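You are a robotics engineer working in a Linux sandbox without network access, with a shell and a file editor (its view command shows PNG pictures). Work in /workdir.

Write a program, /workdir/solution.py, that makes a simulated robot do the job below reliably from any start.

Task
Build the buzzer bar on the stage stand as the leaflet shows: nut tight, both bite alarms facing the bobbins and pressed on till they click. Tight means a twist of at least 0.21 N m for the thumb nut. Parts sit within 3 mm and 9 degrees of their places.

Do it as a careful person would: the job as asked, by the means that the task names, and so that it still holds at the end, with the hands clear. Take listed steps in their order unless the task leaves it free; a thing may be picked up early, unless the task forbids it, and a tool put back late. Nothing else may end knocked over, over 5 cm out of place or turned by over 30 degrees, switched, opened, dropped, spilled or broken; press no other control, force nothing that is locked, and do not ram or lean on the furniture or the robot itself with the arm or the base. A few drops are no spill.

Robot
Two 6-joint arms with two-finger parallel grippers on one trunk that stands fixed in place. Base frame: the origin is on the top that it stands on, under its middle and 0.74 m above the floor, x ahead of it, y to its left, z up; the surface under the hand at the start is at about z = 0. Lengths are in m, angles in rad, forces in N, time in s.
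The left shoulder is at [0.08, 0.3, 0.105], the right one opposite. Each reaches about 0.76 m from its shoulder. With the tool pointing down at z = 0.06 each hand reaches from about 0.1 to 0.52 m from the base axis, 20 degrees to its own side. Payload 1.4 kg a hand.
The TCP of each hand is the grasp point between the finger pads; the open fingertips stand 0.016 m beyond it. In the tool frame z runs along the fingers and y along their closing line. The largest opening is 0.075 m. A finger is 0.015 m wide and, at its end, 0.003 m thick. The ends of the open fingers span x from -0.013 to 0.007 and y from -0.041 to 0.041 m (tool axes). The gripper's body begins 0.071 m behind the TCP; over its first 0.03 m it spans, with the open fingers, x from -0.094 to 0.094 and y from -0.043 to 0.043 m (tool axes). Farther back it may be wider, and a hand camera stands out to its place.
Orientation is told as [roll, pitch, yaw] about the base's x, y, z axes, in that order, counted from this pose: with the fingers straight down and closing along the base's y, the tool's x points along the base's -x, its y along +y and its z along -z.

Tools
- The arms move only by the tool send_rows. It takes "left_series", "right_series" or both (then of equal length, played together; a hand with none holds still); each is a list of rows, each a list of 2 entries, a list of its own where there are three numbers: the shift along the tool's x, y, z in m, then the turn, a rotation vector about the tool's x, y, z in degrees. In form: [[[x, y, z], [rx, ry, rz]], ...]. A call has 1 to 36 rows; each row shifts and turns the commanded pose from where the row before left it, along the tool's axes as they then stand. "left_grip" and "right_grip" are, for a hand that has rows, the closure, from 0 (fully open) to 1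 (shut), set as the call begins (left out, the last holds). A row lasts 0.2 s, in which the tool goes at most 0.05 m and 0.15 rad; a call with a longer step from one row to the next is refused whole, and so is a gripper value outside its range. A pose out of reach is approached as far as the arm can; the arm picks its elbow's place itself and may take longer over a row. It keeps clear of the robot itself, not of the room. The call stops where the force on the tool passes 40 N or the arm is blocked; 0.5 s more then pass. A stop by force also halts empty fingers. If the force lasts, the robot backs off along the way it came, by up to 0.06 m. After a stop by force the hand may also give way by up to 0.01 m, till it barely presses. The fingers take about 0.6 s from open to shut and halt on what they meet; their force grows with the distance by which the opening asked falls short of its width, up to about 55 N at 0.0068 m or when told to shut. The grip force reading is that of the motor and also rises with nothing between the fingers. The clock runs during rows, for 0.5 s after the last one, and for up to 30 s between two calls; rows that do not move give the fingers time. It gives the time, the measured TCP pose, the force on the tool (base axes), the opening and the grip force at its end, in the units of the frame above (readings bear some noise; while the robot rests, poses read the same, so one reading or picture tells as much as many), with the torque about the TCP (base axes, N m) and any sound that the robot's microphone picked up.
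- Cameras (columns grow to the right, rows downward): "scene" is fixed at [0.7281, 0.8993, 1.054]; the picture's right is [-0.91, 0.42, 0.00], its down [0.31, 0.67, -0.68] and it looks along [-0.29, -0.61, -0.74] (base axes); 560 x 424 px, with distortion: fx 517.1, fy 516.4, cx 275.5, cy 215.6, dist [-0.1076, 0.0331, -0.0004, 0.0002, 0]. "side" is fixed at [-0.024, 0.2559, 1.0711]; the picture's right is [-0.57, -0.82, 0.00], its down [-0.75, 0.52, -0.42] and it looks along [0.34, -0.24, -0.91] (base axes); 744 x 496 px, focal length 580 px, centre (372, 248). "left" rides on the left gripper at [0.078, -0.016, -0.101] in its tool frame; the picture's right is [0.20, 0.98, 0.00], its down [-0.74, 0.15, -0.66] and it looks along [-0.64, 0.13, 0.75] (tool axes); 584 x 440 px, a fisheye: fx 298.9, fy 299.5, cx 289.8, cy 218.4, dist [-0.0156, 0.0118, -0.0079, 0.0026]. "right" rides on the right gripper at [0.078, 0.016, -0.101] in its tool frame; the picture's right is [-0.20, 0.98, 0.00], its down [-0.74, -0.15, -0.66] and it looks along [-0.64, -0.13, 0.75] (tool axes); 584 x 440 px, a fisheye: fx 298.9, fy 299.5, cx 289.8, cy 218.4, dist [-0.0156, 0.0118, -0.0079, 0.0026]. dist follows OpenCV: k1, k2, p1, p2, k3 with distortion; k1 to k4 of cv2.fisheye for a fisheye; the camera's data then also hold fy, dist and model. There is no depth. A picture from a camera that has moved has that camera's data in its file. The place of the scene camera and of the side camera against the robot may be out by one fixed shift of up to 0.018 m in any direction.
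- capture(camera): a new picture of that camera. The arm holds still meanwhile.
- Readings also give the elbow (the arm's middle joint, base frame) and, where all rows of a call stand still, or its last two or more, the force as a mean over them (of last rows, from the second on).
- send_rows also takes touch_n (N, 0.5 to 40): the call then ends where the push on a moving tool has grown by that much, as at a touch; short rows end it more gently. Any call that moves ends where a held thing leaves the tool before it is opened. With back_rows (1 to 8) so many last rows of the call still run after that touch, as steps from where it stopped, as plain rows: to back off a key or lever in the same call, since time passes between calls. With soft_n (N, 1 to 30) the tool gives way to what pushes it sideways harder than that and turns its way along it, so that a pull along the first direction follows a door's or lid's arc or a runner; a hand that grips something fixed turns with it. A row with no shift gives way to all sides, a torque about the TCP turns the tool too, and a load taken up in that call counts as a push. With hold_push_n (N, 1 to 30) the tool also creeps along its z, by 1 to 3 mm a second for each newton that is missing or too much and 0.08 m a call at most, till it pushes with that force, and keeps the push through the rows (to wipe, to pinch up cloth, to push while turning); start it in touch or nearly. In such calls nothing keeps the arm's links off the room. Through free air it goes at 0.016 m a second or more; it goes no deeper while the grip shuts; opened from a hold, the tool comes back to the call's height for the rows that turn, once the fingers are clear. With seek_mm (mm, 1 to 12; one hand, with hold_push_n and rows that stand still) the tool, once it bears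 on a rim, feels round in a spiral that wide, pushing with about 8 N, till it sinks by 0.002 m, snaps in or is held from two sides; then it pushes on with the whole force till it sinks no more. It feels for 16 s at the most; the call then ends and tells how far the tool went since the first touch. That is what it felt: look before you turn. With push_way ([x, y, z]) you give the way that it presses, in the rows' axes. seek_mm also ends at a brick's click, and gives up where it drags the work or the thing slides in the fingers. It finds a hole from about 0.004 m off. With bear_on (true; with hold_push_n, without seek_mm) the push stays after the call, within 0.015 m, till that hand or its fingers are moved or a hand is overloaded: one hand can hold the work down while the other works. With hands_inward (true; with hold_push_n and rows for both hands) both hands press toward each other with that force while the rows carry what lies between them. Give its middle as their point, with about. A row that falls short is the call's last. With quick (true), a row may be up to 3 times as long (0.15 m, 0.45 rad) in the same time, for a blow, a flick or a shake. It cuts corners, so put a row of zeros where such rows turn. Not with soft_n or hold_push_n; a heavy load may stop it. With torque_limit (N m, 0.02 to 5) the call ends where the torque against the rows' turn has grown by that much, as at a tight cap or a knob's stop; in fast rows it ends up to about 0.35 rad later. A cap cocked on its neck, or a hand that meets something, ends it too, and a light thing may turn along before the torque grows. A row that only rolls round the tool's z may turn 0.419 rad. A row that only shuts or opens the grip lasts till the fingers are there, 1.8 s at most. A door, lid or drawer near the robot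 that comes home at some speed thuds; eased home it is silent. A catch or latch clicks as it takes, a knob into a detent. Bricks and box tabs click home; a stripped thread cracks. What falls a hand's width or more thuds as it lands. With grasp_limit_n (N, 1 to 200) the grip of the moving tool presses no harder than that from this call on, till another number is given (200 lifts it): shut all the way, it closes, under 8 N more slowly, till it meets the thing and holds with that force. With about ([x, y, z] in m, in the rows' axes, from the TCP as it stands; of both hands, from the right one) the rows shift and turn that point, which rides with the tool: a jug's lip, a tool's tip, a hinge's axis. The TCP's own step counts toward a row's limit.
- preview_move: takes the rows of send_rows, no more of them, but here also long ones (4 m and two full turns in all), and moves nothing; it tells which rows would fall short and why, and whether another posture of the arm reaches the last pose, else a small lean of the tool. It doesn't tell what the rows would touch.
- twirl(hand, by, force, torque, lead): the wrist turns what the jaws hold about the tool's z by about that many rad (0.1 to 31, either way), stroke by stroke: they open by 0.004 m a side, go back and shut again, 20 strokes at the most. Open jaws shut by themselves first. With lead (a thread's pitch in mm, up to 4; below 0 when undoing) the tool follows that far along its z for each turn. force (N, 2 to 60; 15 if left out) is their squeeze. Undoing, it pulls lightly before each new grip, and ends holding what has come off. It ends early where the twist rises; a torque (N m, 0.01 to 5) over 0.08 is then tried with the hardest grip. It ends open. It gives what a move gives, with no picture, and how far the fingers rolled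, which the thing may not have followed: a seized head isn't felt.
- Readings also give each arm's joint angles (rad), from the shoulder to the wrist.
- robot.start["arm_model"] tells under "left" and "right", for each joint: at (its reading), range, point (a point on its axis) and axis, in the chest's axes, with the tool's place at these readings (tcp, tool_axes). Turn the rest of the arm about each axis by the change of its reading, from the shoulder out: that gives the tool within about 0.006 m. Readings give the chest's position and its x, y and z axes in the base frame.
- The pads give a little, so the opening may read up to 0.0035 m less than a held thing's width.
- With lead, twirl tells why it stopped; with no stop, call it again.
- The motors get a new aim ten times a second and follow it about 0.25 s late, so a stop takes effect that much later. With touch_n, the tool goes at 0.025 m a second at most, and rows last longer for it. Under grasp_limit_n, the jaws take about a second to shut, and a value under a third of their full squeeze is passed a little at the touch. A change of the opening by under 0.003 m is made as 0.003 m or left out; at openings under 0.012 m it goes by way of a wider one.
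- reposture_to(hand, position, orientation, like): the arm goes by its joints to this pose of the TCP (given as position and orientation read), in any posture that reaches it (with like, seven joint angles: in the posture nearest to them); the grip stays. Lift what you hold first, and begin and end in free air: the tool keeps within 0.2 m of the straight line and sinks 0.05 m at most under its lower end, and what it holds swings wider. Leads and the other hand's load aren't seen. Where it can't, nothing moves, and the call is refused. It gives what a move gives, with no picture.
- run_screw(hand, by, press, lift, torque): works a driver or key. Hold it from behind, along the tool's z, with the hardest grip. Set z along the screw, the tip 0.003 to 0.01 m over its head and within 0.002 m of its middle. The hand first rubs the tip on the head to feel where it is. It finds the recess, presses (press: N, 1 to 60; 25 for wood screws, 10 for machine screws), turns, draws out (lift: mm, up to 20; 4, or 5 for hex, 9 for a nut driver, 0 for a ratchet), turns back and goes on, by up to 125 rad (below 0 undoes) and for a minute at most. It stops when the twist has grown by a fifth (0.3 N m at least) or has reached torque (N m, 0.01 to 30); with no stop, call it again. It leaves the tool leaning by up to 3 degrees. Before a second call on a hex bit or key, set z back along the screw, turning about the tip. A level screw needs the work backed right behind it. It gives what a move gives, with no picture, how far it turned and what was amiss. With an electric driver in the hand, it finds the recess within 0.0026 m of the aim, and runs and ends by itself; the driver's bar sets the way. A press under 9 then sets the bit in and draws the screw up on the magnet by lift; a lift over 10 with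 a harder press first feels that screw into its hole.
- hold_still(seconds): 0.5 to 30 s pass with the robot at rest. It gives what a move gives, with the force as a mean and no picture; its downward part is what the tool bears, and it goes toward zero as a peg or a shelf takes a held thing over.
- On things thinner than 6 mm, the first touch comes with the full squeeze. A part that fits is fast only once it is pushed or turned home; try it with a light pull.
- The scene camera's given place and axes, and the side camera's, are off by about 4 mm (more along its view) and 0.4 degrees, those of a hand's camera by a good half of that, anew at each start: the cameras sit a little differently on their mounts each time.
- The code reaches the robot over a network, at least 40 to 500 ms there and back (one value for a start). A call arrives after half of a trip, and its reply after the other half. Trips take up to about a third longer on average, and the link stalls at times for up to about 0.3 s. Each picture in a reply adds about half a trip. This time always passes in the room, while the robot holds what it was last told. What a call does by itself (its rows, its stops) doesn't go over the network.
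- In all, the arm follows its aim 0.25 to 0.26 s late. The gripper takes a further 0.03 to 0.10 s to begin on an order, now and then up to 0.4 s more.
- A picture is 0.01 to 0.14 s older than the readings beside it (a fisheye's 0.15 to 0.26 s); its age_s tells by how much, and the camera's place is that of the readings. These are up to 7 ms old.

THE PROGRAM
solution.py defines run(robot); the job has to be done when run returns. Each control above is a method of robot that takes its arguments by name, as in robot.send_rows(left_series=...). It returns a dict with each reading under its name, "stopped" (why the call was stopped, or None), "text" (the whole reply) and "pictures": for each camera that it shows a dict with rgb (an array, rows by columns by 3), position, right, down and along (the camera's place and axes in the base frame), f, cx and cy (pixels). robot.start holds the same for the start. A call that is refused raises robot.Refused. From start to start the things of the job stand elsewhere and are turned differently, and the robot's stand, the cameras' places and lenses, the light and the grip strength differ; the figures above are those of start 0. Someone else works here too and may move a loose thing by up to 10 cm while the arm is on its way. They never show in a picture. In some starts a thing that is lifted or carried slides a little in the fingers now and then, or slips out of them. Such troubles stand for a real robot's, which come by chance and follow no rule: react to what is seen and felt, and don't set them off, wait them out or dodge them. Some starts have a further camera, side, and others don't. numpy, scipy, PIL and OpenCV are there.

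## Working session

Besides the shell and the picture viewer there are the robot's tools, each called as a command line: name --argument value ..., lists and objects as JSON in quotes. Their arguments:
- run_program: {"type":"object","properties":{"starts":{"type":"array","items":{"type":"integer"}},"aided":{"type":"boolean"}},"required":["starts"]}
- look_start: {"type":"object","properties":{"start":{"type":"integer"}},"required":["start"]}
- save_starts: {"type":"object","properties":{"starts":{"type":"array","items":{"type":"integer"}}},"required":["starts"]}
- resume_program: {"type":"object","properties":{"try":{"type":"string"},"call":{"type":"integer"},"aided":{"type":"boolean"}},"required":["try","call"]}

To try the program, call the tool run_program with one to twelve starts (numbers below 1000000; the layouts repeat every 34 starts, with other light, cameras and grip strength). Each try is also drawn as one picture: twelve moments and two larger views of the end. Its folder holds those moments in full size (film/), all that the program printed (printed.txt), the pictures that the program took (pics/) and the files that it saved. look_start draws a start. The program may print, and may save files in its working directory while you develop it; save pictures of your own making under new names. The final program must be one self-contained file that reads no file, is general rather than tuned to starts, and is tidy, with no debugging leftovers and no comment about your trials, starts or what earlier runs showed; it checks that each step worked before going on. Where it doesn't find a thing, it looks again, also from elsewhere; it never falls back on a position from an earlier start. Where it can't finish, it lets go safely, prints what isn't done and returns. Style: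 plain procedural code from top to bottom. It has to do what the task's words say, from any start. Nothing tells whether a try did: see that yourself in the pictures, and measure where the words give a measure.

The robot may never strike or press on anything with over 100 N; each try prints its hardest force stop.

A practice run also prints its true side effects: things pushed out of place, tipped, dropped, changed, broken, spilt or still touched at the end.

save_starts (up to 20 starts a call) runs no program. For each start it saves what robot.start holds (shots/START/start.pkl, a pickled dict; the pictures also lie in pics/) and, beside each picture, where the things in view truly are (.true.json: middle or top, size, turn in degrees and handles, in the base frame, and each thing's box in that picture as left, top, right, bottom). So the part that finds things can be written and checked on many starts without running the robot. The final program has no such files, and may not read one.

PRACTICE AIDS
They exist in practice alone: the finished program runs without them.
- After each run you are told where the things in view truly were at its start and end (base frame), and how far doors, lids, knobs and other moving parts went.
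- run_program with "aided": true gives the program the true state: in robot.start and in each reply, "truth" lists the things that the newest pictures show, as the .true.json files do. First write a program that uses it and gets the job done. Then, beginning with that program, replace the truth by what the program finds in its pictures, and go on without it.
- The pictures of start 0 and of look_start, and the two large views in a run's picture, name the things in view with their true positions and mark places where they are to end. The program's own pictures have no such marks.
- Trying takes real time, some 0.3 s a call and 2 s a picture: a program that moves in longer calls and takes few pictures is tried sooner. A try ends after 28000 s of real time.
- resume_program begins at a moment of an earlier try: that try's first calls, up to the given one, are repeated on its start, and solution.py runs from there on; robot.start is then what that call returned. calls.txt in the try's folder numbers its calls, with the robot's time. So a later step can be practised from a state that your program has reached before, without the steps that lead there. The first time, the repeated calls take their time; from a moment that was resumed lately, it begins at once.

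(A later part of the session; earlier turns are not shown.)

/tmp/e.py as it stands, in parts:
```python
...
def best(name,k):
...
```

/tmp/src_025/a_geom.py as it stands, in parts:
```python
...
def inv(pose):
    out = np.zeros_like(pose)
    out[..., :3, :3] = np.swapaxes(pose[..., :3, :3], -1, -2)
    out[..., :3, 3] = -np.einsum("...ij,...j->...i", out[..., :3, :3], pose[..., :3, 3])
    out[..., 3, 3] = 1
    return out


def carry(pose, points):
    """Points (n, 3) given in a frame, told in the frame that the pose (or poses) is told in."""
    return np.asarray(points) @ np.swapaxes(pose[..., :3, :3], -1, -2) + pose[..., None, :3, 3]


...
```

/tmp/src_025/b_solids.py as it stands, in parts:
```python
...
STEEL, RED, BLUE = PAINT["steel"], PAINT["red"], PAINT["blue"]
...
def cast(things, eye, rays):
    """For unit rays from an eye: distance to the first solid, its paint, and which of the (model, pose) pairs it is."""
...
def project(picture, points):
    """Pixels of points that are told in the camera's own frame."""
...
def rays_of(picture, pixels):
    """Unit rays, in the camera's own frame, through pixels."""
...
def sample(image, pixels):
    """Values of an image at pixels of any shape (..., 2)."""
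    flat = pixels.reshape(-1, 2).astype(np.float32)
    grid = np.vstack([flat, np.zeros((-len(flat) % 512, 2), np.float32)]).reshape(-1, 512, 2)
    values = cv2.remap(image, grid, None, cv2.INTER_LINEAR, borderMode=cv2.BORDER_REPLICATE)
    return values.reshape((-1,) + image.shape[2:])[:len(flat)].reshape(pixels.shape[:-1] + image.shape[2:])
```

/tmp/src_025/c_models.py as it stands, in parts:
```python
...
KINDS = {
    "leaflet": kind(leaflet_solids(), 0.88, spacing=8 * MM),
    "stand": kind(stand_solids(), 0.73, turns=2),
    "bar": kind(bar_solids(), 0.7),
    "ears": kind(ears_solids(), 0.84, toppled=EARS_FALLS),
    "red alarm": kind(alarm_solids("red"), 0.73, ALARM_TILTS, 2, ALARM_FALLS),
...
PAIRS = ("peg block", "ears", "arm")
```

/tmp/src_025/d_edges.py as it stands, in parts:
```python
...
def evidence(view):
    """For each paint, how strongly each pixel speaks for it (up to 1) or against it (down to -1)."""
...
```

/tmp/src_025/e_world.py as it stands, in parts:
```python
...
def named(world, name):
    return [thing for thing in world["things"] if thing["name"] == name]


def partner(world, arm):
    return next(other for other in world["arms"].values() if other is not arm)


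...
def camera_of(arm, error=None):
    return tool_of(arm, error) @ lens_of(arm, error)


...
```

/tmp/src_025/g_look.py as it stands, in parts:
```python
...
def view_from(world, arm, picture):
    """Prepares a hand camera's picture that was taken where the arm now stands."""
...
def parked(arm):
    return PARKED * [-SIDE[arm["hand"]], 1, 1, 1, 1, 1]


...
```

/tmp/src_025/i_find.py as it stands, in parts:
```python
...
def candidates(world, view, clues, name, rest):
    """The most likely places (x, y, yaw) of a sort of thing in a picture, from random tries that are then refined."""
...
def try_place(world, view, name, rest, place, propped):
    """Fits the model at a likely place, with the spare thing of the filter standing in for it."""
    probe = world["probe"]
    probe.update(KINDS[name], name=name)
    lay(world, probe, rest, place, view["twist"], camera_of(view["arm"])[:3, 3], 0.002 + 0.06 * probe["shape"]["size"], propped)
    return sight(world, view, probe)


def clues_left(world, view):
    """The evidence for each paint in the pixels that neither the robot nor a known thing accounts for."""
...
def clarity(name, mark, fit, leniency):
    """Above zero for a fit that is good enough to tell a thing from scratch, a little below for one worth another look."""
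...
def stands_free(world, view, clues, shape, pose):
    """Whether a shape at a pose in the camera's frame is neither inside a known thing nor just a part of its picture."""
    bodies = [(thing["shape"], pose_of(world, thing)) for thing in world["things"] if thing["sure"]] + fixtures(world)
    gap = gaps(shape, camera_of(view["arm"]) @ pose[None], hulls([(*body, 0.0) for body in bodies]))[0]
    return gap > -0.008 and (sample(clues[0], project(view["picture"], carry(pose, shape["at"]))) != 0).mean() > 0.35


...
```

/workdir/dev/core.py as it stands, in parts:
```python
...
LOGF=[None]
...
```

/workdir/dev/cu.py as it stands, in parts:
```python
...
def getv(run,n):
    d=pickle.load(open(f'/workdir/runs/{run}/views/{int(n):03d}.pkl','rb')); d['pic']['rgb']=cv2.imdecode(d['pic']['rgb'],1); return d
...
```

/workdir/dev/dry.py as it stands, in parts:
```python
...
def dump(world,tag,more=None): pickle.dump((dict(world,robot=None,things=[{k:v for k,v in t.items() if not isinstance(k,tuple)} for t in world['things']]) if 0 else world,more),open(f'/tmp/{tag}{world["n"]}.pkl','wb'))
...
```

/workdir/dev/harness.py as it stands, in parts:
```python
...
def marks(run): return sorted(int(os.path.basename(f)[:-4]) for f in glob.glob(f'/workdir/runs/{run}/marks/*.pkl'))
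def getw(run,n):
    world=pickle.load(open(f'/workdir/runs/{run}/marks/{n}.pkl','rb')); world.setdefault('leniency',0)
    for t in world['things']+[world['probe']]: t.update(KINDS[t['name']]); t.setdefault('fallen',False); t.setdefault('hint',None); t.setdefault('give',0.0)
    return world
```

```bash
cd /workdir; for s in 157 158 159 160 161 162 163 164 165 167 169; do echo == $s $(grep -c "not there" runs/025_start$s/log.txt); done; grep -nE "PICK|not there|FIT|PUT|LOST|HALT|ASKEW|MARK step|no plan" runs/025_start157/log.txt | cut -c1-200
```

```text
== 157 10
== 158 0
== 159 2
== 160 0
== 161 0
== 162 0
== 163 1
== 164 0
== 165 0
== 167 0
== 169 3
136:PICK red alarm left 0.587 0.063 0.000 [ 0.     0.013  0.063  1.794  1.794 -0.689] [0.396 0.134 0.034]
163:PUT red alarm [ 0.191 -0.045  0.   ]
187:PICK blue alarm right 0.047 0.063 0.000 [ 0.     0.003  0.039  0.829  0.829 -1.407] [ 0.4  -0.13  0.02]
219:PUT blue alarm [0.204 0.213 0.013]
237:PICK red bobbin left 0.052 0.041 0.000 [-0.001  0.     0.02   0.     2.897  0.   ] [0.346 0.126 0.02 ]
276:PUT red bobbin [0.38  0.385 0.   ]
290:MARK step bar 79 168.900 look 29
292:PICK bar right 0.091 0.051 0.000 [-0.001  0.     0.018  0.     3.054  0.   ] [0.202 0.062 0.018]
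314:PUT bar [ 0.303 -0.354  0.   ]
328:PICK bar right 0.072 0.051 0.000 [ 0.003 -0.     0.019 -3.094  0.     0.546] [ 0.303 -0.351  0.019]
343:FIT bar 0.481
415:MARK step nut 126 240.600 look 43
417:PICK nut left 0.075 0.051 0.000 [-0.003  0.     0.019  0.     2.793  0.   ] [0.429 0.225 0.018]
443:FIT nut 0.359
569:HALT stopped in row 16 (right hand): the torque grew by the amount asked; the commanded pose is now the measured one [] [5.6, 7.2, 4.7]
595:MARK step arm 217 466.900 look 58
596:PICK arm right 0.077 0.048 0.000 [ 0.     0.006  0.019  1.927  1.927 -0.516] [0.518 0.032 0.02 ]
614:PUT arm [0.185 0.027 0.   ]
633:PICK arm left 0.045 0.048 0.000 [-0.    -0.004  0.019 -2.032  2.032  0.358] [0.186 0.033 0.019]
660:FIT arm 0.283
734:MARK step arm 263 530.500 look 72
736:PICK arm left 0.138 0.033 0.000 [ 0.    -0.062 -0.002 -0.424 -0.424 -1.529] [ 0.267 -0.158  0.029]
745:pick: not there [ 0. -0. -0. -0.  0. -0.]
763:PICK arm left 0.391 0.023 0.000 [ 0.    -0.029 -0.003 -0.219 -0.219 -1.56 ] [ 0.295 -0.17   0.023]
773:pick: not there [-0.006 -0.007  0.007 -0.04  -0.193  0.008]
774:PICK arm left 0.842 0.033 0.000 [ 0.    -0.06  -0.003 -0.219 -0.219 -1.56 ] [ 0.267 -0.162  0.027]
784:pick: not there [ 0.008  0.007  0.012 -0.204 -0.109  0.062]
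785:PICK arm left 0.176 0.031 0.000 [ 0.    -0.032 -0.001 -0.627 -0.627 -1.478] [ 0.278 -0.166  0.026]
797:pick: not there [-0.005 -0.004  0.006 -0.264  0.252  0.214]
799:PICK arm right 0.071 0.041 0.000 [ 0.    -0.062 -0.002 -0.424 -0.424 -1.529] [ 0.262 -0.161  0.034]
810:pick: not there [ 0.006 -0.001  0.014 -0.    -0.205 -0.006]
811:PICK arm right 1.175 0.028 0.000 [ 0.    -0.06  -0.003 -0.219  0.219  1.56 ] [ 0.255 -0.157  0.03 ]
824:pick: not there [ 0.01  -0.     0.019 -0.02   0.263  0.005]
825:PICK arm right 0.268 0.031 0.000 [-0.    -0.025 -0.003  0.192  0.192 -1.562] [ 0.296 -0.181  0.03 ]
833:pick: not there [ 0.002  0.002  0.009  0.084 -0.068  0.019]
834:PICK arm right 0.164 0.041 0.000 [-0.    -0.056 -0.003  0.192  0.192 -1.562] [ 0.267 -0.16   0.03 ]
847:pick: not there [-0.003  0.     0.011  0.074 -0.095  0.003]
848:PICK arm right 0.236 0.031 0.000 [ 0.    -0.029 -0.003 -0.219  0.219  1.56 ] [ 0.288 -0.171  0.029]
858:pick: not there [0.007 0.002 0.012 0.078 0.078 0.026]
860:PICK arm left 0.144 0.041 0.000 [ 0.    -0.06  -0.003 -0.219 -0.219 -1.56 ] [ 0.27  -0.164  0.03 ]
870:pick: not there [ 0.  0. -0. -0.  0.  0.]
891:PICK arm right 0.055 0.048 0.000 [-0.    -0.003  0.018 -2.082  2.082  0.274] [ 0.315 -0.192  0.018]
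913:FIT arm 0.335
975:MARK step ears 326 788.100 look 96
977:PICK ears left 0.108 0.063 0.000 [-0.     0.023  0.068 -1.948  1.948  0.486] [0.308 0.208 0.068]
1018:FIT ears 0.121
1081:MARK step ears 354 824.200 look 105
1083:PICK ears right 0.051 0.063 0.000 [-0.     0.022  0.042 -1.714  1.714  0.781] [ 0.5   -0.36   0.042]
1122:FIT ears 0.049
1191:MARK step red alarm 382 862.700 look 114
1193:PICK red alarm right 0.063 0.063 0.000 [-0.    -0.002  0.042 -1.794  1.794  0.689] [ 0.199 -0.054  0.043]
1230:FIT red alarm 0.155
1321:MARK step blue alarm 417 915.400 look 123
1323:PICK blue alarm left 0.140 0.063 0.000 [ 0.     0.002  0.042  1.794  1.794 -0.689] [0.223 0.251 0.02 ]
1337:PUT blue alarm [ 0.217 -0.083  0.   ]
1361:PICK blue alarm right 0.067 0.063 0.000 [-0.    -0.002  0.042 -1.872  1.872  0.59 ] [ 0.217 -0.088  0.043]
1404:FIT blue alarm 0.169
1489:MARK step red bobbin 471 1005.300 look 137
1491:PICK red bobbin left 0.081 0.041 0.000 [-0.001  0.     0.02   0.     2.653  0.   ] [0.381 0.388 0.02 ]
1516:FIT red bobbin 0.305
1598:FIT red bobbin 0.255
1666:MARK step blue bobbin 527 1071.400 look 151
1668:PICK blue bobbin right 0.069 0.041 0.000 [ 0.001  0.     0.02  -0.    -2.775 -0.   ] [ 0.294 -0.12   0.02 ]
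1670:HALT None ['row 1 (row 1: joint 4 at its end (1 is at the shoulder); short by 0.01 m and 0.035 rad)'] [2.6, 0.2, 1.4]
1672:PICK blue bobbin left 0.158 0.041 0.000 [ 0.001  0.     0.02  -0.    -2.653 -0.   ] [ 0.293 -0.119  0.019]
1674:PICK blue bobbin right 0.130 0.033 0.000 [-0.002  0.     0.019  0.     2.286  0.   ] [ 0.294 -0.121  0.019]
1704:FIT blue bobbin 0.246
```

```bash
cd /workdir; cat dev/core.py | head -50; cat dev/devtail.txt; cat dev/sv.py; cat dev/refind2.py
```

```text
import glob as _g,pickle,sys,time,json
LOGF=[None]
def _fmt(a):
    if isinstance(a,dict) and 'share' in a: return '{'+' '.join(f'{k[:3]}={a[k]:.2f}' for k in('share','agreement','colour','seen','bare') if k in a)+f" len={a['length']:.0f} step={np.linalg.norm(a['step']):.1f}"+'}'
    if isinstance(a,(float,np.floating)): return f'{a:.3f}'
    return str(a)
def LOG(*a):
    if LOGF[0]: print(*map(_fmt,a),file=LOGF[0],flush=True)
for _f in sorted(_g.glob('/workdir/src/[a-x]_*.py')): exec(compile(open(_f).read(),_f,'exec'))
np.set_printoptions(precision=3,suppress=True,linewidth=170)
def LOGVIEW(world,view): pass
def MARK(world,name): pass
def tilt_of(pose): return math.acos(np.clip(pose[2, 2], -1, 1))


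# ---- development logging
import faulthandler, os, pickle, time
np.set_printoptions(precision=3, suppress=True, linewidth=170)
LOGF = [None]
def tilt_of(pose): return math.acos(np.clip(pose[2, 2], -1, 1))
def _fmt(a):
    if isinstance(a,dict) and 'share' in a: return '{'+' '.join(f'{k[:3]}={a[k]:.2f}' for k in('share','agreement','colour','seen','bare') if k in a)+f" len={a['length']:.0f} step={np.linalg.norm(a['step']):.1f}"+'}'
    return f'{a:.3f}' if isinstance(a,(float,np.floating)) else str(a)
def LOG(*a): print(*map(_fmt,a),file=LOGF[0],flush=True)
class Counted:
    def __init__(s,robot,n=0): s.r=robot; s.n=n; s.start=robot.start; s.Refused=robot.Refused; s.truth=None
    def __getattr__(s,k):
        f=getattr(s.r,k)
        def g(**a):
            s.n+=1; r=f(**a); s.truth=r.get('truth') or s.truth
            if r.get('heard'): LOG('HEARD',s.n,r['heard'])
            return r
        return g
def LOGVIEW(world,view):
    arm=view['arm']; os.makedirs('views',exist_ok=True); R=world['robot']
    S=[(t['name'],pose_of(world,t),t['sure'],t['last']==world['looks']) for t in world['things'] if t['pose'] is not None]
    pic=dict(view['picture']); pic['rgb']=cv2.imencode('.png',pic['rgb'])[1]
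    pickle.dump(dict(pic=pic,C=camera_of(arm),things=S,truth=R.truth,n=R.n,t=world['reply'].get('t'),hand=arm['hand'],tool=tool_of(arm),opening=arm['opening']),open(f"views/{world['looks']:03d}.pkl",'wb'))
def MARK(world,name):
    R=world['robot']; os.makedirs('marks',exist_ok=True); LOG('MARK',name,R.n,world['reply'].get('t'),'look',world['looks'])
    strip=lambda t:{k:t.pop(k) for k in list(t) if k in('shape','rests') or isinstance(k,tuple)}
    kept=[strip(t) for t in world['things']+[world['probe']]]
    pickle.dump(dict(world,robot=None,reply={k:v for k,v in world['reply'].items() if k!='pictures'}),open(f'marks/{R.n}.pkl','wb'))
    for t,k in zip(world['things']+[world['probe']],kept): t.update(k)
_do_step,_run=do_step,run
def do_step(world,step,steps):
    world['steps']=steps; MARK(world,'step '+step['part']['name']); done=_do_step(world,step,steps)
    if not done: MARK(world,'FAILED')
    return done
def run(robot):
    faulthandler.dump_traceback_later(4200,exit=True); LOGF[0]=open('log.txt','w'); _run(Counted(robot)); LOG('END cpu',time.process_time())
# what each run's own log says, in a line
import sys,glob,re
for f in sorted(sum((glob.glob(f'/workdir/runs/{r}*/log.txt') for r in sys.argv[1:]),[])):
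    L=open(f).read(); c=L.count
    print(f.split('/')[3],'picks',c('\nPICK'),'puts',c('\nPUT'),'fits',c('\nFIT'),'lined',c('MARK lined'),'notthere',c('not there'),'lost',re.findall('LOST (.*)',L),'noplan',c('no plan'),'noroute',c('t None\n'),'halts',[h[:40] for h in re.findall(r'HALT (?:stopped in row \d+ \(\w+ hand\): )?(.*)',L) if 'torque' not in h and 'held thing' not in h],'wiggles',c('wiggle'),'looks',c('\nlook'),'ready',re.findall(r'MARK step bar \d+ (\S+)',L),'twist',max(map(float,re.findall(r'wring \S+ \S+ (\S+)',L)),default=0),'snaps',c('snap'))
# refind2.py run mark name views... : draws the best offer
from refind import *
run,mark,name=sys.argv[1:4]; LOGF[0]=open('/dev/null','w'); out=[]
for n in sys.argv[4:]:
    w,view,lost=staged(run,mark,n,name); clues=clues_left(w,view); C=camera_of(view['arm']); o=best_offer(w,view,clues,lost)
    if not o: print(n,None); continue
    P=o['fit']['pose']; sh=KINDS[name]['shape']; p=view['picture']
    print(n,o['clear'],'%.2f'%o['rank'],carry(C@P,[sh['centre']])[0],(C@P)[2,:3],core._fmt(o['fit']))
    im,warp=hand0.closeup(p,carry(P,[sh['centre']])[0],sh['size']*1.8,280,up=C[2,:3]); plain=im.copy()
    hand0.draw(im,p,sh,P,[],warp,(0,255,0) if o['clear'] else (255,128,0)); cv2.putText(plain,str(n),(4,14),0,0.5,(255,255,0)); out.append((plain,im))
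V.save(V.grid([r[0] for r in out]+[r[1] for r in out],len(out)))
```

```bash
cd /workdir; sed -n 734,892p runs/025_start157/log.txt | grep -vE "leaflet|peg block|bobbin|alarm|ears|stand|nut| bar " | cut -c1-230; grep -nE "(found|hint) arm" runs/025_start157/log.txt | cut -c1-220
```

```text
MARK step arm 263 530.500 look 72
go right 0.423
PICK arm left 0.138 0.033 0.000 [ 0.    -0.062 -0.002 -0.424 -0.424 -1.529] [ 0.267 -0.158  0.029]
go left 0.333
look 73 left
   vague arm False 1.000 91.581 -0.408 5.950 {sha=0.26 agr=-0.16 col=0.00 see=1.00 bar=1.00 len=384 step=3.3}
pick: not there [ 0. -0. -0. -0.  0. -0.]
go left 0.062
look 74 left
   unclear arm False 7.205 -0.521 {sha=0.24 agr=-0.79 col=0.00 see=1.00 bar=1.00 len=393 step=2.7}
   vague arm False 1.000 90.573 -0.517 7.205 {sha=0.25 agr=-0.81 col=0.00 see=1.00 bar=1.00 len=389 step=2.8}
go left 0.278
look 75 left
   seen arm True 1.000 131.043 -0.010 7.900 {sha=0.59 agr=0.27 col=0.00 see=1.00 bar=1.00 len=551 step=4.1}
PICK arm left 0.391 0.023 0.000 [ 0.    -0.029 -0.003 -0.219 -0.219 -1.56 ] [ 0.295 -0.17   0.023]
go left 0.261
look 76 left
   shifted arm {sha=0.25 agr=-0.26 col=0.00 see=0.90 bar=1.00 len=443 step=2.0}
   seen arm True 0.942 121.272 -0.024 12.952 {sha=0.56 agr=0.44 col=0.00 see=0.83 bar=1.00 len=355 step=2.7}
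pick: not there [-0.006 -0.007  0.007 -0.04  -0.193  0.008]
PICK arm left 0.842 0.033 0.000 [ 0.    -0.06  -0.003 -0.219 -0.219 -1.56 ] [ 0.267 -0.162  0.027]
go left 0.052
look 77 left
   shifted arm {sha=0.12 agr=-0.49 col=0.00 see=1.00 bar=1.00 len=427 step=3.0}
   seen arm True 1.000 104.559 -0.154 11.534 {sha=0.47 agr=0.15 col=0.00 see=1.00 bar=1.00 len=418 step=4.0}
pick: not there [ 0.008  0.007  0.012 -0.204 -0.109  0.062]
PICK arm left 0.176 0.031 0.000 [ 0.    -0.032 -0.001 -0.627 -0.627 -1.478] [ 0.278 -0.166  0.026]
go left 0.113
look 78 left
   shifted arm {sha=0.17 agr=-0.24 col=0.00 see=1.00 bar=1.00 len=435 step=3.9}
   seen arm True 1.000 96.295 -0.107 14.212 {sha=0.52 agr=0.10 col=0.00 see=1.00 bar=1.00 len=313 step=4.3}
pick: not there [-0.005 -0.004  0.006 -0.264  0.252  0.214]
go left 0.475
PICK arm right 0.071 0.041 0.000 [ 0.    -0.062 -0.002 -0.424 -0.424 -1.529] [ 0.262 -0.161  0.034]
go right 0.288
look 79 right
   shifted arm {sha=0.27 agr=0.07 col=0.00 see=1.00 bar=1.00 len=369 step=1.7}
   seen arm True 1.000 91.579 -0.178 11.867 {sha=0.40 agr=0.44 col=0.00 see=1.00 bar=1.00 len=389 step=2.3}
pick: not there [ 0.006 -0.001  0.014 -0.    -0.205 -0.006]
PICK arm right 1.175 0.028 0.000 [ 0.    -0.06  -0.003 -0.219  0.219  1.56 ] [ 0.255 -0.157  0.03 ]
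go right 0.454
look 80 right
   seen arm True 0.894 69.358 0.184 0.927 {sha=0.78 agr=0.33 col=0.00 see=0.90 bar=0.94 len=262 step=2.0}
   shifted arm {sha=0.40 agr=0.31 col=0.00 see=1.00 bar=1.00 len=479 step=3.5}
   seen arm True 1.000 142.534 0.313 13.186 {sha=0.85 agr=0.82 col=0.00 see=1.00 bar=1.00 len=481 step=3.4}
pick: not there [ 0.01  -0.     0.019 -0.02   0.263  0.005]
PICK arm right 0.268 0.031 0.000 [-0.    -0.025 -0.003  0.192  0.192 -1.562] [ 0.296 -0.181  0.03 ]
go right 0.399
look 81 right
   shifted arm {sha=0.66 agr=0.85 col=0.00 see=1.00 bar=1.00 len=423 step=7.7}
   seen arm True 1.000 137.879 0.194 12.677 {sha=0.73 agr=0.89 col=0.00 see=1.00 bar=1.00 len=468 step=3.0}
pick: not there [ 0.002  0.002  0.009  0.084 -0.068  0.019]
PICK arm right 0.164 0.041 0.000 [-0.    -0.056 -0.003  0.192  0.192 -1.562] [ 0.267 -0.16   0.03 ]
go right 0.040
look 82 right
   seen arm True 1.000 126.924 0.065 1.350 {sha=0.60 agr=0.73 col=0.00 see=1.00 bar=1.00 len=469 step=4.1}
look 83 right
   shifted arm {sha=0.54 agr=0.53 col=0.00 see=1.00 bar=1.00 len=518 step=4.6}
   seen arm True 1.000 134.117 0.049 13.048 {sha=0.60 agr=0.61 col=0.00 see=1.00 bar=1.00 len=498 step=2.5}
pick: not there [-0.003  0.     0.011  0.074 -0.095  0.003]
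PICK arm right 0.236 0.031 0.000 [ 0.    -0.029 -0.003 -0.219  0.219  1.56 ] [ 0.288 -0.171  0.029]
go right 0.399
look 84 right
   shifted arm {sha=0.41 agr=0.24 col=0.00 see=1.00 bar=1.00 len=505 step=3.9}
   seen arm True 1.000 136.722 0.289 12.523 {sha=0.83 agr=0.67 col=0.00 see=1.00 bar=1.00 len=515 step=3.3}
pick: not there [0.007 0.002 0.012 0.078 0.078 0.026]
go right 0.481
PICK arm left 0.144 0.041 0.000 [ 0.    -0.06  -0.003 -0.219 -0.219 -1.56 ] [ 0.27  -0.164  0.03 ]
go left 0.487
look 85 left
   vague arm False 1.000 106.365 -0.544 1.710 {sha=0.17 agr=-0.47 col=0.00 see=1.00 bar=1.00 len=376 step=2.6}
pick: not there [ 0.  0. -0. -0.  0.  0.]
go left 0.090
look 86 left
   vague arm False 1.000 108.169 -0.591 1.419 {sha=0.12 agr=-0.41 col=0.00 see=1.00 bar=1.00 len=434 step=1.2}
found arm [ 0.317 -0.194 -2.152] [0. 0. 1.] 2.299 {sha=0.51 agr=0.53 col=0.00 see=1.00 bar=1.00 len=398 step=1.4}
go left 0.058
look 87 left
   seen arm True 0.971 93.278 -0.074 1.053 {sha=0.51 agr=0.42 col=0.00 see=0.97 bar=1.00 len=371 step=2.2}
go left 0.424
PICK arm right 0.055 0.048 0.000 [-0.    -0.003  0.018 -2.082  2.082  0.274] [ 0.315 -0.192  0.018]
go right 0.291
10:found arm [0.535 0.024 2.57 ] [0. 0. 1.] 2.553 {sha=0.71 agr=0.75 col=0.00 see=1.00 bar=1.00 len=167 step=1.2}
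30:found arm [0.522 0.04  2.517] [0. 0. 1.] 2.647 {sha=0.72 agr=0.82 col=0.00 see=1.00 bar=1.00 len=165 step=1.3}
57:hint arm [ 0.367 -0.202 -2.067] [0. 0. 1.] 1.141 {sha=0.47 agr=0.40 col=0.00 see=1.00 bar=1.00 len=276 step=1.9}
74:found arm [ 0.366 -0.203 -2.007] [0. 0. 1.] 2.434 {sha=0.70 agr=0.80 col=0.00 see=0.99 bar=1.00 len=376 step=2.3}
110:found arm [ 0.319 -0.192  0.896] [ 0.    -0.276 -0.961] 2.421 {sha=0.66 agr=0.78 col=0.00 see=1.00 bar=1.00 len=472 step=7.2}
881:found arm [ 0.317 -0.194 -2.152] [0. 0. 1.] 2.299 {sha=0.51 agr=0.53 col=0.00 see=1.00 bar=1.00 len=398 step=1.4}
```

```bash
cd /workdir; cat dev/cuat.py; cd dev; python3 cuat.py 2>&1 | tail -3
```

```text
# close-ups at a place: cuat.py run x y z half view...
from cu import *
run=sys.argv[1]; x,y,z,half=map(float,sys.argv[2:6]); out=[]
for n in sys.argv[6:]:
    d=getv(run,n); p=d['pic']; Ci=inv(d['C'])
    im,warp=hand0.closeup(p,carry(Ci,[[x,y,z]])[0],half,340,up=d['C'][2,:3]); plain=im.copy()
    T=[(nm,Ci@P) for nm,P,_,_ in d['things']]
    for nm,Q in T: hand0.draw(im,p,KINDS[nm]['shape'],Q,[(KINDS[m]['shape'],R) for m,R in T if R is not Q],warp,(0,255,0) if nm=='arm' else (255,0,255))
    cv2.putText(plain,str(n),(4,14),0,0.5,(255,255,0)); out.append((plain,im))
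V.save(V.grid([r[0] for r in out]+[r[1] for r in out],len(out)))
    run=sys.argv[1]; x,y,z,half=map(float,sys.argv[2:6]); out=[]
        ~~~~~~~~^^^
IndexError: list index out of range
```

```bash
cd /workdir; sed -n 60,135p runs/025_start157/log.txt | grep -E "look|arm" | cut -c1-200; cd dev; python3 cuat.py 025_start157 0.295 -0.175 0.01 0.06 9 75 80 84 86
```

```text
   seen blue alarm True 0.705 54.628 0.024 5.124 {sha=0.72 agr=0.85 col=0.52 see=0.61 bar=1.00 len=141 step=1.5}
   seen red alarm True 1.000 84.852 0.066 1.958 {sha=0.77 agr=0.95 col=0.87 see=1.00 bar=0.98 len=362 step=1.5}
   seen arm True 0.942 54.284 0.180 0.929 {sha=0.72 agr=0.83 col=0.00 see=0.93 bar=1.00 len=178 step=2.0}
look 7 right
   seen blue alarm True 1.000 122.383 0.029 5.708 {sha=0.73 agr=0.82 col=0.85 see=1.00 bar=1.00 len=551 step=1.7}
found arm [ 0.366 -0.203 -2.007] [0. 0. 1.] 2.434 {sha=0.70 agr=0.80 col=0.00 see=0.99 bar=1.00 len=376 step=2.3}
look 8 left
   seen red alarm True 1.000 112.064 0.095 2.902 {sha=0.80 agr=0.85 col=0.85 see=1.00 bar=0.76 len=377 step=1.3}
   seen arm True 0.442 46.187 0.158 0.821 {sha=0.70 agr=0.74 col=0.00 see=0.66 bar=1.00 len=157 step=3.4}
look 9 right
   seen arm True 1.000 115.722 0.357 2.582 {sha=0.90 agr=0.88 col=0.00 see=1.00 bar=1.00 len=501 step=1.9}
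look 10 left
   seen red alarm True 0.458 47.875 0.204 2.865 {sha=0.90 agr=0.91 col=0.93 see=0.61 bar=0.96 len=213 step=2.2}
   seen blue alarm True 1.000 61.596 0.057 0.988 {sha=0.76 agr=0.85 col=0.79 see=1.00 bar=1.00 len=244 step=1.4}
   vague arm False 1.000 30.137 -0.247 0.693 {sha=0.42 agr=-0.14 col=0.00 see=1.00 bar=1.00 len=162 step=1.7}
   seen arm True 1.000 47.605 0.173 0.629 {sha=0.71 agr=0.87 col=0.00 see=1.00 bar=1.00 len=187 step=3.0}
look 11 right
   seen blue alarm True 0.861 168.928 0.040 2.009 {sha=0.74 agr=0.97 col=0.91 see=0.84 bar=1.00 len=561 step=1.5}
   vague arm False 1.000 124.563 -0.680 1.268 {sha=0.06 agr=-0.64 col=0.00 see=1.00 bar=1.00 len=486 step=1.2}
found arm [ 0.319 -0.192  0.896] [ 0.    -0.276 -0.961] 2.421 {sha=0.66 agr=0.78 col=0.00 see=1.00 bar=1.00 len=472 step=7.2}
look 12 right
   seen blue alarm True 1.000 108.187 0.030 1.374 {sha=0.73 agr=0.94 col=0.88 see=1.00 bar=1.00 len=527 step=1.2}
   seen arm True 1.000 92.558 0.221 1.269 {sha=0.76 agr=0.83 col=0.00 see=1.00 bar=1.00 len=341 step=4.5}
look 13 right
   seen blue alarm True 1.000 89.740 0.099 1.544 {sha=0.80 agr=0.90 col=0.87 see=1.00 bar=1.00 len=445 step=1.5}
   vague arm False 1.000 99.232 -0.369 1.205 {sha=0.29 agr=-0.08 col=0.00 see=1.00 bar=1.00 len=400 step=3.3}
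look 14 right
   seen arm True 1.000 137.137 0.277 1.305 {sha=0.82 agr=0.79 col=0.00 see=1.00 bar=1.00 len=506 step=3.2}
site arm 0.191 0.191 False
site arm 0.606 0.606 False
site red alarm 0.750 0.972 True
```

View /workdir/pics/a.png

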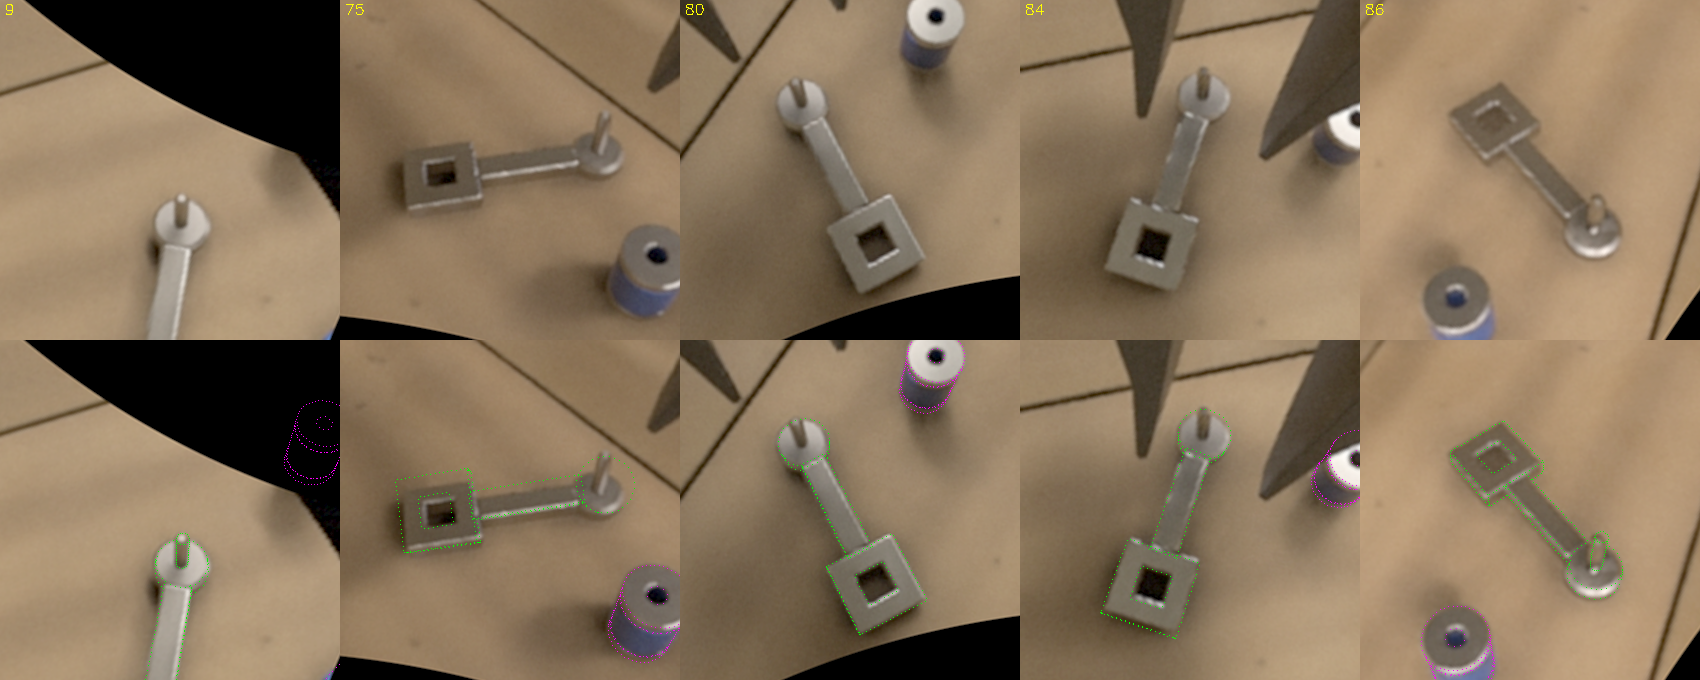

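```bash
cd /workdir/dev; cat refind.py; cat ed.py; ls ../runs/025_start157/marks | sort -n | head -3; ls ../runs/025_start166/marks | sort -n | tail; grep -nE "PICK|not there|MARK" ../runs/025_start166/log.txt | tail -42 | cut -c1-160
```

```text
# refind.py run mark name x y views... : offers per rest for a lost thing, in saved views
from cu import *
import core,time
def staged(run,mark,n,name,skip=None):
    w=getw(run,mark); d=getv(run,n)
    for t,(nm,P,sure,_) in zip([t for t in w['things'] if t['pose'] is not None],d['things']): t.update(pose=P,holder=None,sure=sure)
    arm=w['arms'][d['hand']]; arm['opening']=d['opening']; arm['load']=None; partner(w,arm)['q']=parked(partner(w,arm)); partner(w,arm)['load']=None
    lost=[t for t in named(w,name) if not t['seat']][:1]; lost[0]['sure']=False
    view=view_from(w,arm,d['pic'])
    for t in w['things']:
        if t['sure']: follow_thing(w,view,t,False)
    return w,view,lost
if __name__=='__main__':
  run,mark,name=sys.argv[1:4]; at=np.array(sys.argv[4:6],float); LOGF[0]=open('/dev/null','w')
  for n in sys.argv[6:]:
    w,view,lost=staged(run,mark,n,name); clues=clues_left(w,view); C=camera_of(view['arm']); out=[]; t0=time.time()
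    px=project(view['picture'],carry(inv(C),[np.r_[at,0.01]])); 
    if sample(view['free'],px)[0]<0.3: continue
    for rest in range(len(KINDS[name]['rests'])):
        for mark_,place in candidates(w,view,clues,name,rest):
            fit=try_place(w,view,name,rest,place,False) if mark_>0.2 else None
            if fit: out.append((mark_+fit['share'],f"r{rest} d{np.linalg.norm(carry(C@fit['pose'],[KINDS[name]['shape']['centre']])[0,:2]-at)*1e3:.0f} y{yaw_of(C@fit['pose']@inv(KINDS[name]['rests'][rest]))/DEG:.0f} m{mark_:.2f} s{fit['share']:.2f} a{fit['agreement']:.2f} l{fit['length']:.0f} c{clarity(name,mark_,fit,0):.2f}"))
    print(n,'%.2f'%np.linalg.norm(C[:3,3]-np.r_[at,0]),'%.0fs'%(time.time()-t0),' | '.join(o[1] for o in sorted(out)[::-1][:3]),flush=True)
import re
def sub(f,a,b):
    f='/workdir/src/'+f.removesuffix('.py')+'.py'; s=open(f).read(); assert s.count(a)==1,(f,a[:60],s.count(a)); open(f,'w').write(s.replace(a,b))
def fn(f,name,text):
    "replace (or with text='' delete) a top-level function"
    f='/workdir/src/'+f.removesuffix('.py')+'.py'; s=open(f).read()
    m=re.search(r'^def '+name+r'\(.*?(?=^\n\n\S|\Z)',s,re.S|re.M); assert m,(f,name)
    open(f,'w').write(s[:m.start()]+text.lstrip('\n')+s[m.end():] if text else s[:m.start()]+s[m.end():].lstrip('\n'))
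79.pkl
114.pkl
126.pkl
152.pkl
170.pkl
182.pkl
220.pkl
232.pkl
269.pkl
279.pkl
316.pkl
326.pkl
394.pkl
559:PICK arm right 0.155 0.048 0.000 [-0.    -0.002  0.018 -2.13  -2.13  -0.186] [ 0.222 -0.317  0.018]
590:PICK arm right 0.077 0.048 0.000 [-0.    -0.006  0.019 -1.927  1.927  0.516] [0.141 0.007 0.019]
596:pick: not there [-0.028  0.08   0.016  0.077 -0.001  0.132]
603:PICK arm right 0.619 0.048 0.000 [-0.    -0.01   0.019 -1.76   1.76   0.729] [ 0.081 -0.056  0.019]
667:MARK lined 220 523.300 look 62
701:MARK step ears 232 538.100 look 64
703:PICK ears left 0.122 0.063 0.000 [ 0.     0.024  0.068  2.221 -2.221 -0.   ] [0.235 0.195 0.068]
749:PICK ears left 0.063 0.063 0.000 [-0.     0.023  0.068 -1.948  1.948  0.486] [0.321 0.185 0.068]
833:MARK lined 269 610.000 look 76
867:MARK step ears 279 622.400 look 78
869:PICK ears right 0.071 0.063 0.000 [ 0.     0.025  0.068  2.021  2.021 -0.375] [ 0.48  -0.162  0.068]
935:PICK ears left 0.046 0.063 0.000 [-0.     0.022  0.042 -1.714  1.714  0.781] [ 0.188 -0.046  0.042]
1013:MARK lined 316 698.900 look 90
1049:MARK step red alarm 326 712.000 look 92
1051:PICK red alarm left 0.066 0.063 0.000 [ 0.     0.002  0.038  0.735  0.735 -1.443] [0.461 0.215 0.023]
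1082:PICK red alarm right 0.134 0.063 0.000 [ 0.     0.002  0.042  1.714 -1.714  0.781] [ 0.143 -0.018  0.02 ]
1095:pick: not there [ 0.  0. -0.  0. -0.  0.]
1106:PICK red alarm right 0.162 0.063 0.000 [ 0.     0.002  0.042  1.714 -1.714  0.781] [ 0.143 -0.018  0.02 ]
1119:pick: not there [ 0.  0. -0.  0. -0. -0.]
1131:PICK red alarm right 0.141 0.063 0.000 [ 0.     0.002  0.042  1.714 -1.714  0.781] [ 0.143 -0.018  0.02 ]
1144:pick: not there [ 0. -0. -0. -0. -0. -0.]
1157:PICK red alarm right 0.212 0.063 0.000 [ 0.     0.002  0.042  1.714 -1.714  0.781] [ 0.142 -0.018  0.02 ]
1170:pick: not there [-0. -0.  0. -0.  0.  0.]
1176:PICK red alarm right 0.189 0.063 0.000 [ 0.     0.002  0.042  1.714 -1.714  0.781] [ 0.142 -0.018  0.02 ]
1189:pick: not there [ 0. -0. -0. -0. -0. -0.]
1198:PICK red alarm right 0.161 0.063 0.000 [ 0.     0.002  0.042  1.714 -1.714  0.781] [ 0.142 -0.018  0.02 ]
1211:pick: not there [ 0. -0. -0.  0. -0. -0.]
1223:PICK red alarm right 0.166 0.063 0.000 [ 0.     0.002  0.042  1.714 -1.714  0.781] [ 0.142 -0.018  0.02 ]
1236:pick: not there [-0. -0. -0. -0.  0.  0.]
1247:PICK red alarm right 0.154 0.063 0.000 [ 0.     0.002  0.042  1.714 -1.714  0.781] [ 0.143 -0.018  0.02 ]
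1260:pick: not there [ 0. -0. -0.  0. -0. -0.]
1276:PICK red alarm right 0.155 0.063 0.000 [ 0.     0.002  0.042  1.714 -1.714  0.781] [ 0.143 -0.018  0.02 ]
1289:pick: not there [ 0. -0.  0.  0.  0. -0.]
1300:PICK red alarm right 0.154 0.063 0.000 [ 0.     0.002  0.042  1.714 -1.714  0.781] [ 0.143 -0.018  0.02 ]
1313:pick: not there [ 0. -0. -0. -0. -0. -0.]
1321:PICK red alarm right 0.216 0.063 0.000 [ 0.     0.002  0.042  1.714 -1.714  0.781] [ 0.143 -0.018  0.02 ]
1334:pick: not there [ 0. -0. -0. -0.  0.  0.]
1343:PICK red alarm right 0.173 0.063 0.000 [ 0.     0.002  0.042  1.714 -1.714  0.781] [ 0.143 -0.018  0.02 ]
1356:pick: not there [ 0. -0. -0. -0. -0. -0.]
1368:PICK red alarm right 0.169 0.063 0.000 [ 0.     0.002  0.042  1.714 -1.714  0.781] [ 0.143 -0.018  0.02 ]
1381:pick: not there [ 0. -0. -0. -0. -0. -0.]
1382:MARK FAILED 394 1054.500 look 122
```

```bash
cd /workdir/dev; cat > rank.py <<'EOF'
# all offers at each re-finding in some runs
from refind import *
import re
LOGF[0]=open('/dev/null','w'); R=[]
for f in sorted(sum((glob.glob(f'/workdir/runs/{r}*/log.txt') for r in sys.argv[2:]),[])):
    run=f.split('/')[3]; n=0; seen={}; M=marks(run)
    if not M: continue
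    for line in open(f):
        m=re.match(r'look (\d+)',line)
        if m: n=int(m[1])
        m=re.match(r'found ([a-z ]+) \[',line)
        if m and n>4 and m[1] not in('leaflet','stand','peg block'):
            name=m[1]
            try: d=getv(run,n-1)
            except Exception: continue
            if sum(x[0]==name for x in d['things'])<(2 if name in PAIRS else 1): continue
            d=getv(run,n)
            if len(d['things'])<12: continue
            at=np.array(re.match(r'found [a-z ]+ \[([^\]]*)\]',line)[1].split(),float)
            w=getw(run,M[0]); pool=list(d['things'])
            for t in w['things']:
                k=next((k for k,x in enumerate(pool) if x[0]==t['name']),None)
                if k is None: t.update(pose=None,sure=False)
                else: nm,P,sure,_=pool.pop(k); t.update(pose=P,holder=None,sure=sure,seat=None)
            arm=w['arms'][d['hand']]; arm['opening']=d['opening']; arm['load']=None; partner(w,arm)['q']=parked(partner(w,arm)); partner(w,arm)['load']=None
            lost=min((t for t in named(w,name) if t['pose'] is not None),key=lambda t:np.linalg.norm(t['pose'][:2,3]-at[:2])); lost['sure']=False
            view=view_from(w,arm,d['pic']); D=camera_of(arm)@inv(d['C'])
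            for t in w['things']:
                if t['pose'] is not None: t['pose']=D@t['pose']
            clues=clues_left(w,view); out=[]
            for rest in range(len(KINDS[name]['rests'])):
                for (mark_,place),propped in itertools.product(candidates(w,view,clues,name,rest),(False,True)):
                    fit=try_place(w,view,name,rest,place,propped) if mark_>0.33 else None
                    margin=clarity(name,mark_,fit,0)-0.06*propped
                    if margin>-0.14 and stands_free(w,view,clues,KINDS[name]['shape'],fit['pose']):
                        out.append(dict(rest=rest,propped=propped,mark=mark_,margin=margin,share=fit['share'],agr=fit['agreement'],facing=fit['facing'],step=np.linalg.norm(fit['step']),pose=fit['pose'],rank=(margin>0)+mark_+fit['share']+0.2*fit['facing']-0.06*(rest>=KINDS[name]['steady'])-0.1*propped))
            out.sort(key=lambda o:-o['rank']); R.append((run,n,name,out)); best={}
            for o in out: best.setdefault((o['rest'],o['propped']),o)
            print(run,n,name,re.findall(r'\] (\[.*?\])',line)[0],re.findall('step=(.*)}',line)[0],' | '.join(f"r{o['rest']}{'p'*o['propped']} {o['rank']:.2f} m{o['mark']:.2f} s{o['share']:.2f} t{o['step']:.1f}" for o in list(best.values())[:4]),flush=True)
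pickle.dump(R,open(sys.argv[1],'wb'))
EOF
(timeout 560 python3 rank.py /tmp/rank25.pkl 025 > /tmp/rank25.txt 2>&1 &) ; timeout 560 python3 rank.py /tmp/rank20.pkl 020 > /tmp/rank20.txt 2>&1; sleep 5; cat /tmp/rank25.txt /tmp/rank20.txt
```

```text
025_start157 11 arm [ 0.    -0.276 -0.961] 7.2 r0p 2.42 m0.80 s0.73 t3.9 | r5p 2.40 m0.83 s0.73 t5.1 | r0 2.39 m0.80 s0.59 t1.6 | r5 2.39 m0.83 s0.62 t5.9
025_start157 86 arm [0. 0. 1.] 1.4 r0p 2.19 m0.71 s0.58 t3.0 | r0 1.22 m0.71 s0.50 t1.3 | r5p 1.22 m0.81 s0.57 t4.2 | r5 1.19 m0.81 s0.44 t2.1
025_start162 92 red alarm [-1.  0.  0.] 1.9 r5 2.35 m0.57 s0.84 t1.5 | r6 2.28 m0.52 s0.81 t1.4 | r5p 2.25 m0.57 s0.84 t1.2 | r6p 2.19 m0.52 s0.83 t1.1
025_start162 98 red alarm [-1.  0.  0.] 0.9 r5 2.67 m0.80 s0.86 t0.7 | r5p 2.57 m0.80 s0.86 t0.6 | r6 2.54 m0.81 s0.86 t0.6 | r6p 2.44 m0.81 s0.86 t0.6
025_start162 156 blue alarm [0.    0.988 0.156] 1.2 r1 2.89 m0.88 s0.85 t1.0 | r3 2.87 m0.92 s0.85 t2.7 | r1p 2.79 m0.88 s0.85 t0.9 | r3p 2.77 m0.92 s0.85 t2.3
025_start162 162 blue alarm [ 0. -1.  0.] 3.7 r4 2.28 m0.42 s0.82 t2.5 | r1 2.20 m0.48 s0.82 t2.5 | r2 2.16 m0.50 s0.82 t3.3 | r1p 2.11 m0.48 s0.83 t2.1
025_start162 175 blue alarm [ 0. -1.  0.] 1.3 r4 2.27 m0.54 s0.79 t1.3 | r1 2.25 m0.46 s0.79 t2.6 | r2 2.22 m0.48 s0.80 t2.6 | r4p 1.17 m0.54 s0.79 t1.3
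025_start165 12 ears [0. 0. 1.] 0.6 r0 2.69 m0.77 s0.92 t0.8 | r0p 2.59 m0.77 s0.92 t0.6
025_start166 54 arm [0. 0. 1.] 1.1 r0 2.18 m0.61 s0.57 t0.8 | r0p 2.15 m0.61 s0.64 t4.0 | r4 1.14 m0.77 s0.43 t4.2 | r5 1.12 m0.68 s0.50 t3.4
020_start111 67 arm [0. 0. 1.] 3.0 r2 1.31 m0.48 s0.89 t4.8 | r5 1.19 m0.49 s0.77 t2.2 | r0 1.19 m0.35 s0.84 t1.3 | r3 1.00 m0.56 s0.50 t1.4
020_start111 77 arm [0. 0. 1.] 2.1 
020_start112 139 blue bobbin [0. 0. 1.] 1.0 r0 2.40 m0.66 s0.74 t1.1 | r0p 1.29 m0.66 s0.73 t0.8
020_start113 19 arm [0. 0. 1.] 2.8 
020_start113 24 arm [0. 0. 1.] 0.9 
020_start113 72 arm [0. 0. 1.] 4.1 r0 2.60 m0.85 s0.75 t4.8 | r0p 2.53 m0.85 s0.78 t4.9 | r4 2.33 m0.83 s0.56 t3.8 | r4p 2.33 m0.83 s0.66 t3.7
020_start113 98 arm [0. 0. 1.] 3.4 
020_start113 133 arm [0. 0. 1.] 2.8 
020_start113 153 arm [0. 0. 1.] 4.4 
020_start113 177 arm [0. 0. 1.] 1.3 r0 2.46 m0.78 s0.68 t1.3 | r5 2.45 m0.84 s0.68 t2.2 | r5p 2.39 m0.84 s0.72 t2.3 | r0p 2.38 m0.78 s0.70 t1.2
020_start114 87 red alarm [0.    0.988 0.156] 2.4 r1 2.55 m0.56 s0.89 t1.2 | r1p 2.44 m0.56 s0.88 t1.2 | r2 2.41 m0.48 s0.89 t4.1 | r2p 2.31 m0.48 s0.89 t3.8
020_start114 120 blue alarm [ 0. -1.  0.] 2.4 r4 2.43 m0.62 s0.74 t5.8 | r2 2.19 m0.64 s0.74 t1.7 | r1 2.18 m0.56 s0.75 t4.0 | r4p 1.34 m0.62 s0.74 t3.1
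020_start115 7 blue alarm [0.    0.988 0.156] 5.7 r3p 2.33 m0.63 s0.77 t6.1
020_start118 128 blue bobbin [0. 0. 1.] 1.8 r0 2.53 m0.82 s0.71 t1.9 | r0p 2.43 m0.82 s0.71 t1.0
020_start119 25 bar [0. 0. 1.] 1.2 r0 2.36 m0.62 s0.74 t1.1 | r0p 2.27 m0.62 s0.74 t0.8
020_start121 47 arm [0. 0. 1.] 1.2 r0 2.34 m0.67 s0.67 t1.3 | r0p 2.25 m0.67 s0.68 t1.3
```

```bash
cd /workdir/dev; cat > col.py <<'EOF'
# colour readings, whole against eroded, over saved views
from cu import *
import re
LOGF[0]=open('/dev/null','w'); out=[]
def colours(view,shape,pose,others):
    corners = project(view["picture"], carry(pose, shape["points"]))
    low, high = np.maximum(corners.min(0), 0), np.minimum(corners.max(0), np.array(view["free"].shape[::-1]) - 1)
    pixels = np.stack(np.meshgrid(*np.linspace(low, high, 48).T), -1).reshape(-1, 2)
    depth, paint, which = cast([(shape, pose)] + others, np.zeros(3), rays_of(view["picture"], pixels))
    shown = (which == 0) & (sample(view["free"], pixels) > depth)
    if shown.sum()<200: return None
    columns, rows = np.round(pixels[shown]).astype(int).T
    marks=evidence(view)[:,rows,columns]; e=np.maximum(marks[RED],0)-np.maximum(marks[BLUE],0)
    side=(1.0*(paint==RED)-(paint==BLUE))*shown
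    er=side*cv2.erode(np.abs(side).reshape(48,48),np.ones((3,3))).ravel()
    return [s[shown]@e/(np.abs(s).sum()+10) for s in (side,er)]+[np.abs(side).sum(),np.abs(er).sum(),shown.sum()]
for run in sys.argv[1:]:
    w=getw(run,marks(run)[0]); N=len(glob.glob(f'/workdir/runs/{run}/views/*.pkl'))
    for n in range(5,N+1):
        d=getv(run,n); arm=w['arms'][d['hand']]; arm['opening']=d['opening']; partner(w,arm)['q']=parked(partner(w,arm))
        if not any(('alarm' in x[0] or 'bobbin' in x[0]) for x in d['things']): continue
        view=view_from(w,arm,d['pic']); Ci=inv(d['C'])
        for nm,P,sure,seen in d['things']:
            if ('alarm' in nm or 'bobbin' in nm) and (seen or not sure):
                c=colours(view,KINDS[nm]['shape'],Ci@P,[(KINDS[m]['shape'],Ci@Q) for m,Q,s,_ in d['things'] if s and Q is not P])
                if c:
                    out.append((nm,seen,c))
                    if min(c[:2])<-0.05: print(run,n,nm,seen,np.round(c,2))
for k in('red alarm','blue alarm','red bobbin','blue bobbin'):
    A=np.array([c[:2] for nm,s,c in out if nm==k and s]); print(k,len(A),np.percentile(A,[2,10,25,50],axis=0).T)
EOF
(timeout 500 python3 col.py 025_start166 025_start157 025_start158 > /tmp/c1.txt 2>&1 &); timeout 500 python3 col.py 025_start162 025_start159 025_start169 > /tmp/c2.txt 2>&1; sleep 3; cat /tmp/c1.txt /tmp/c2.txt
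```

```text
025_start166 98 red alarm False [  -0.31    0.     12.      0.   1553.  ]
025_start166 100 red alarm False [  -0.32    0.     13.      0.   1550.  ]
025_start166 102 red alarm False [  -0.47    0.     13.      0.   1551.  ]
025_start166 104 red alarm False [  -0.42    0.     14.      0.   1541.  ]
025_start166 106 red alarm False [  -0.49    0.     13.      0.   1546.  ]
025_start166 108 red alarm False [  -0.48    0.     14.      0.   1556.  ]
025_start166 110 red alarm False [  -0.51    0.     15.      0.   1549.  ]
025_start166 112 red alarm False [  -0.4    0.    15.     0.  1554. ]
025_start166 114 red alarm False [  -0.4    0.    14.     0.  1549. ]
025_start166 116 red alarm False [  -0.43    0.     14.      0.   1542.  ]
025_start166 118 red alarm False [  -0.34    0.     12.      0.   1548.  ]
025_start166 120 red alarm False [  -0.4    0.    13.     0.  1547. ]
025_start166 122 red alarm False [  -0.3    0.    13.     0.  1557. ]
025_start157 152 red bobbin True [  -0.08   -0.09 1138.    989.   1683.  ]
025_start157 153 red bobbin True [  -0.13   -0.14 1108.    961.   1645.  ]
red alarm 236 [[-0.001  0.     0.166  0.76 ]
 [ 0.     0.     0.     0.726]]
blue alarm 177 [[0.    0.    0.231 0.789]
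 [0.    0.    0.123 0.821]]
red bobbin 195 [[0.    0.405 0.603 0.755]
 [0.    0.469 0.684 0.866]]
blue bobbin 217 [[0.004 0.596 0.83  0.915]
 [0.    0.646 0.896 0.959]]
025_start169 31 red alarm True [  -0.1    -0.01   22.      3.   1151.  ]
red alarm 289 [[0.    0.    0.291 0.794]
 [0.    0.    0.    0.788]]
blue alarm 249 [[0.    0.    0.303 0.679]
 [0.    0.    0.091 0.767]]
red bobbin 165 [[0.    0.286 0.675 0.819]
 [0.    0.391 0.813 0.92 ]]
blue bobbin 186 [[0.159 0.525 0.804 0.967]
 [0.254 0.61  0.903 0.98 ]]
```

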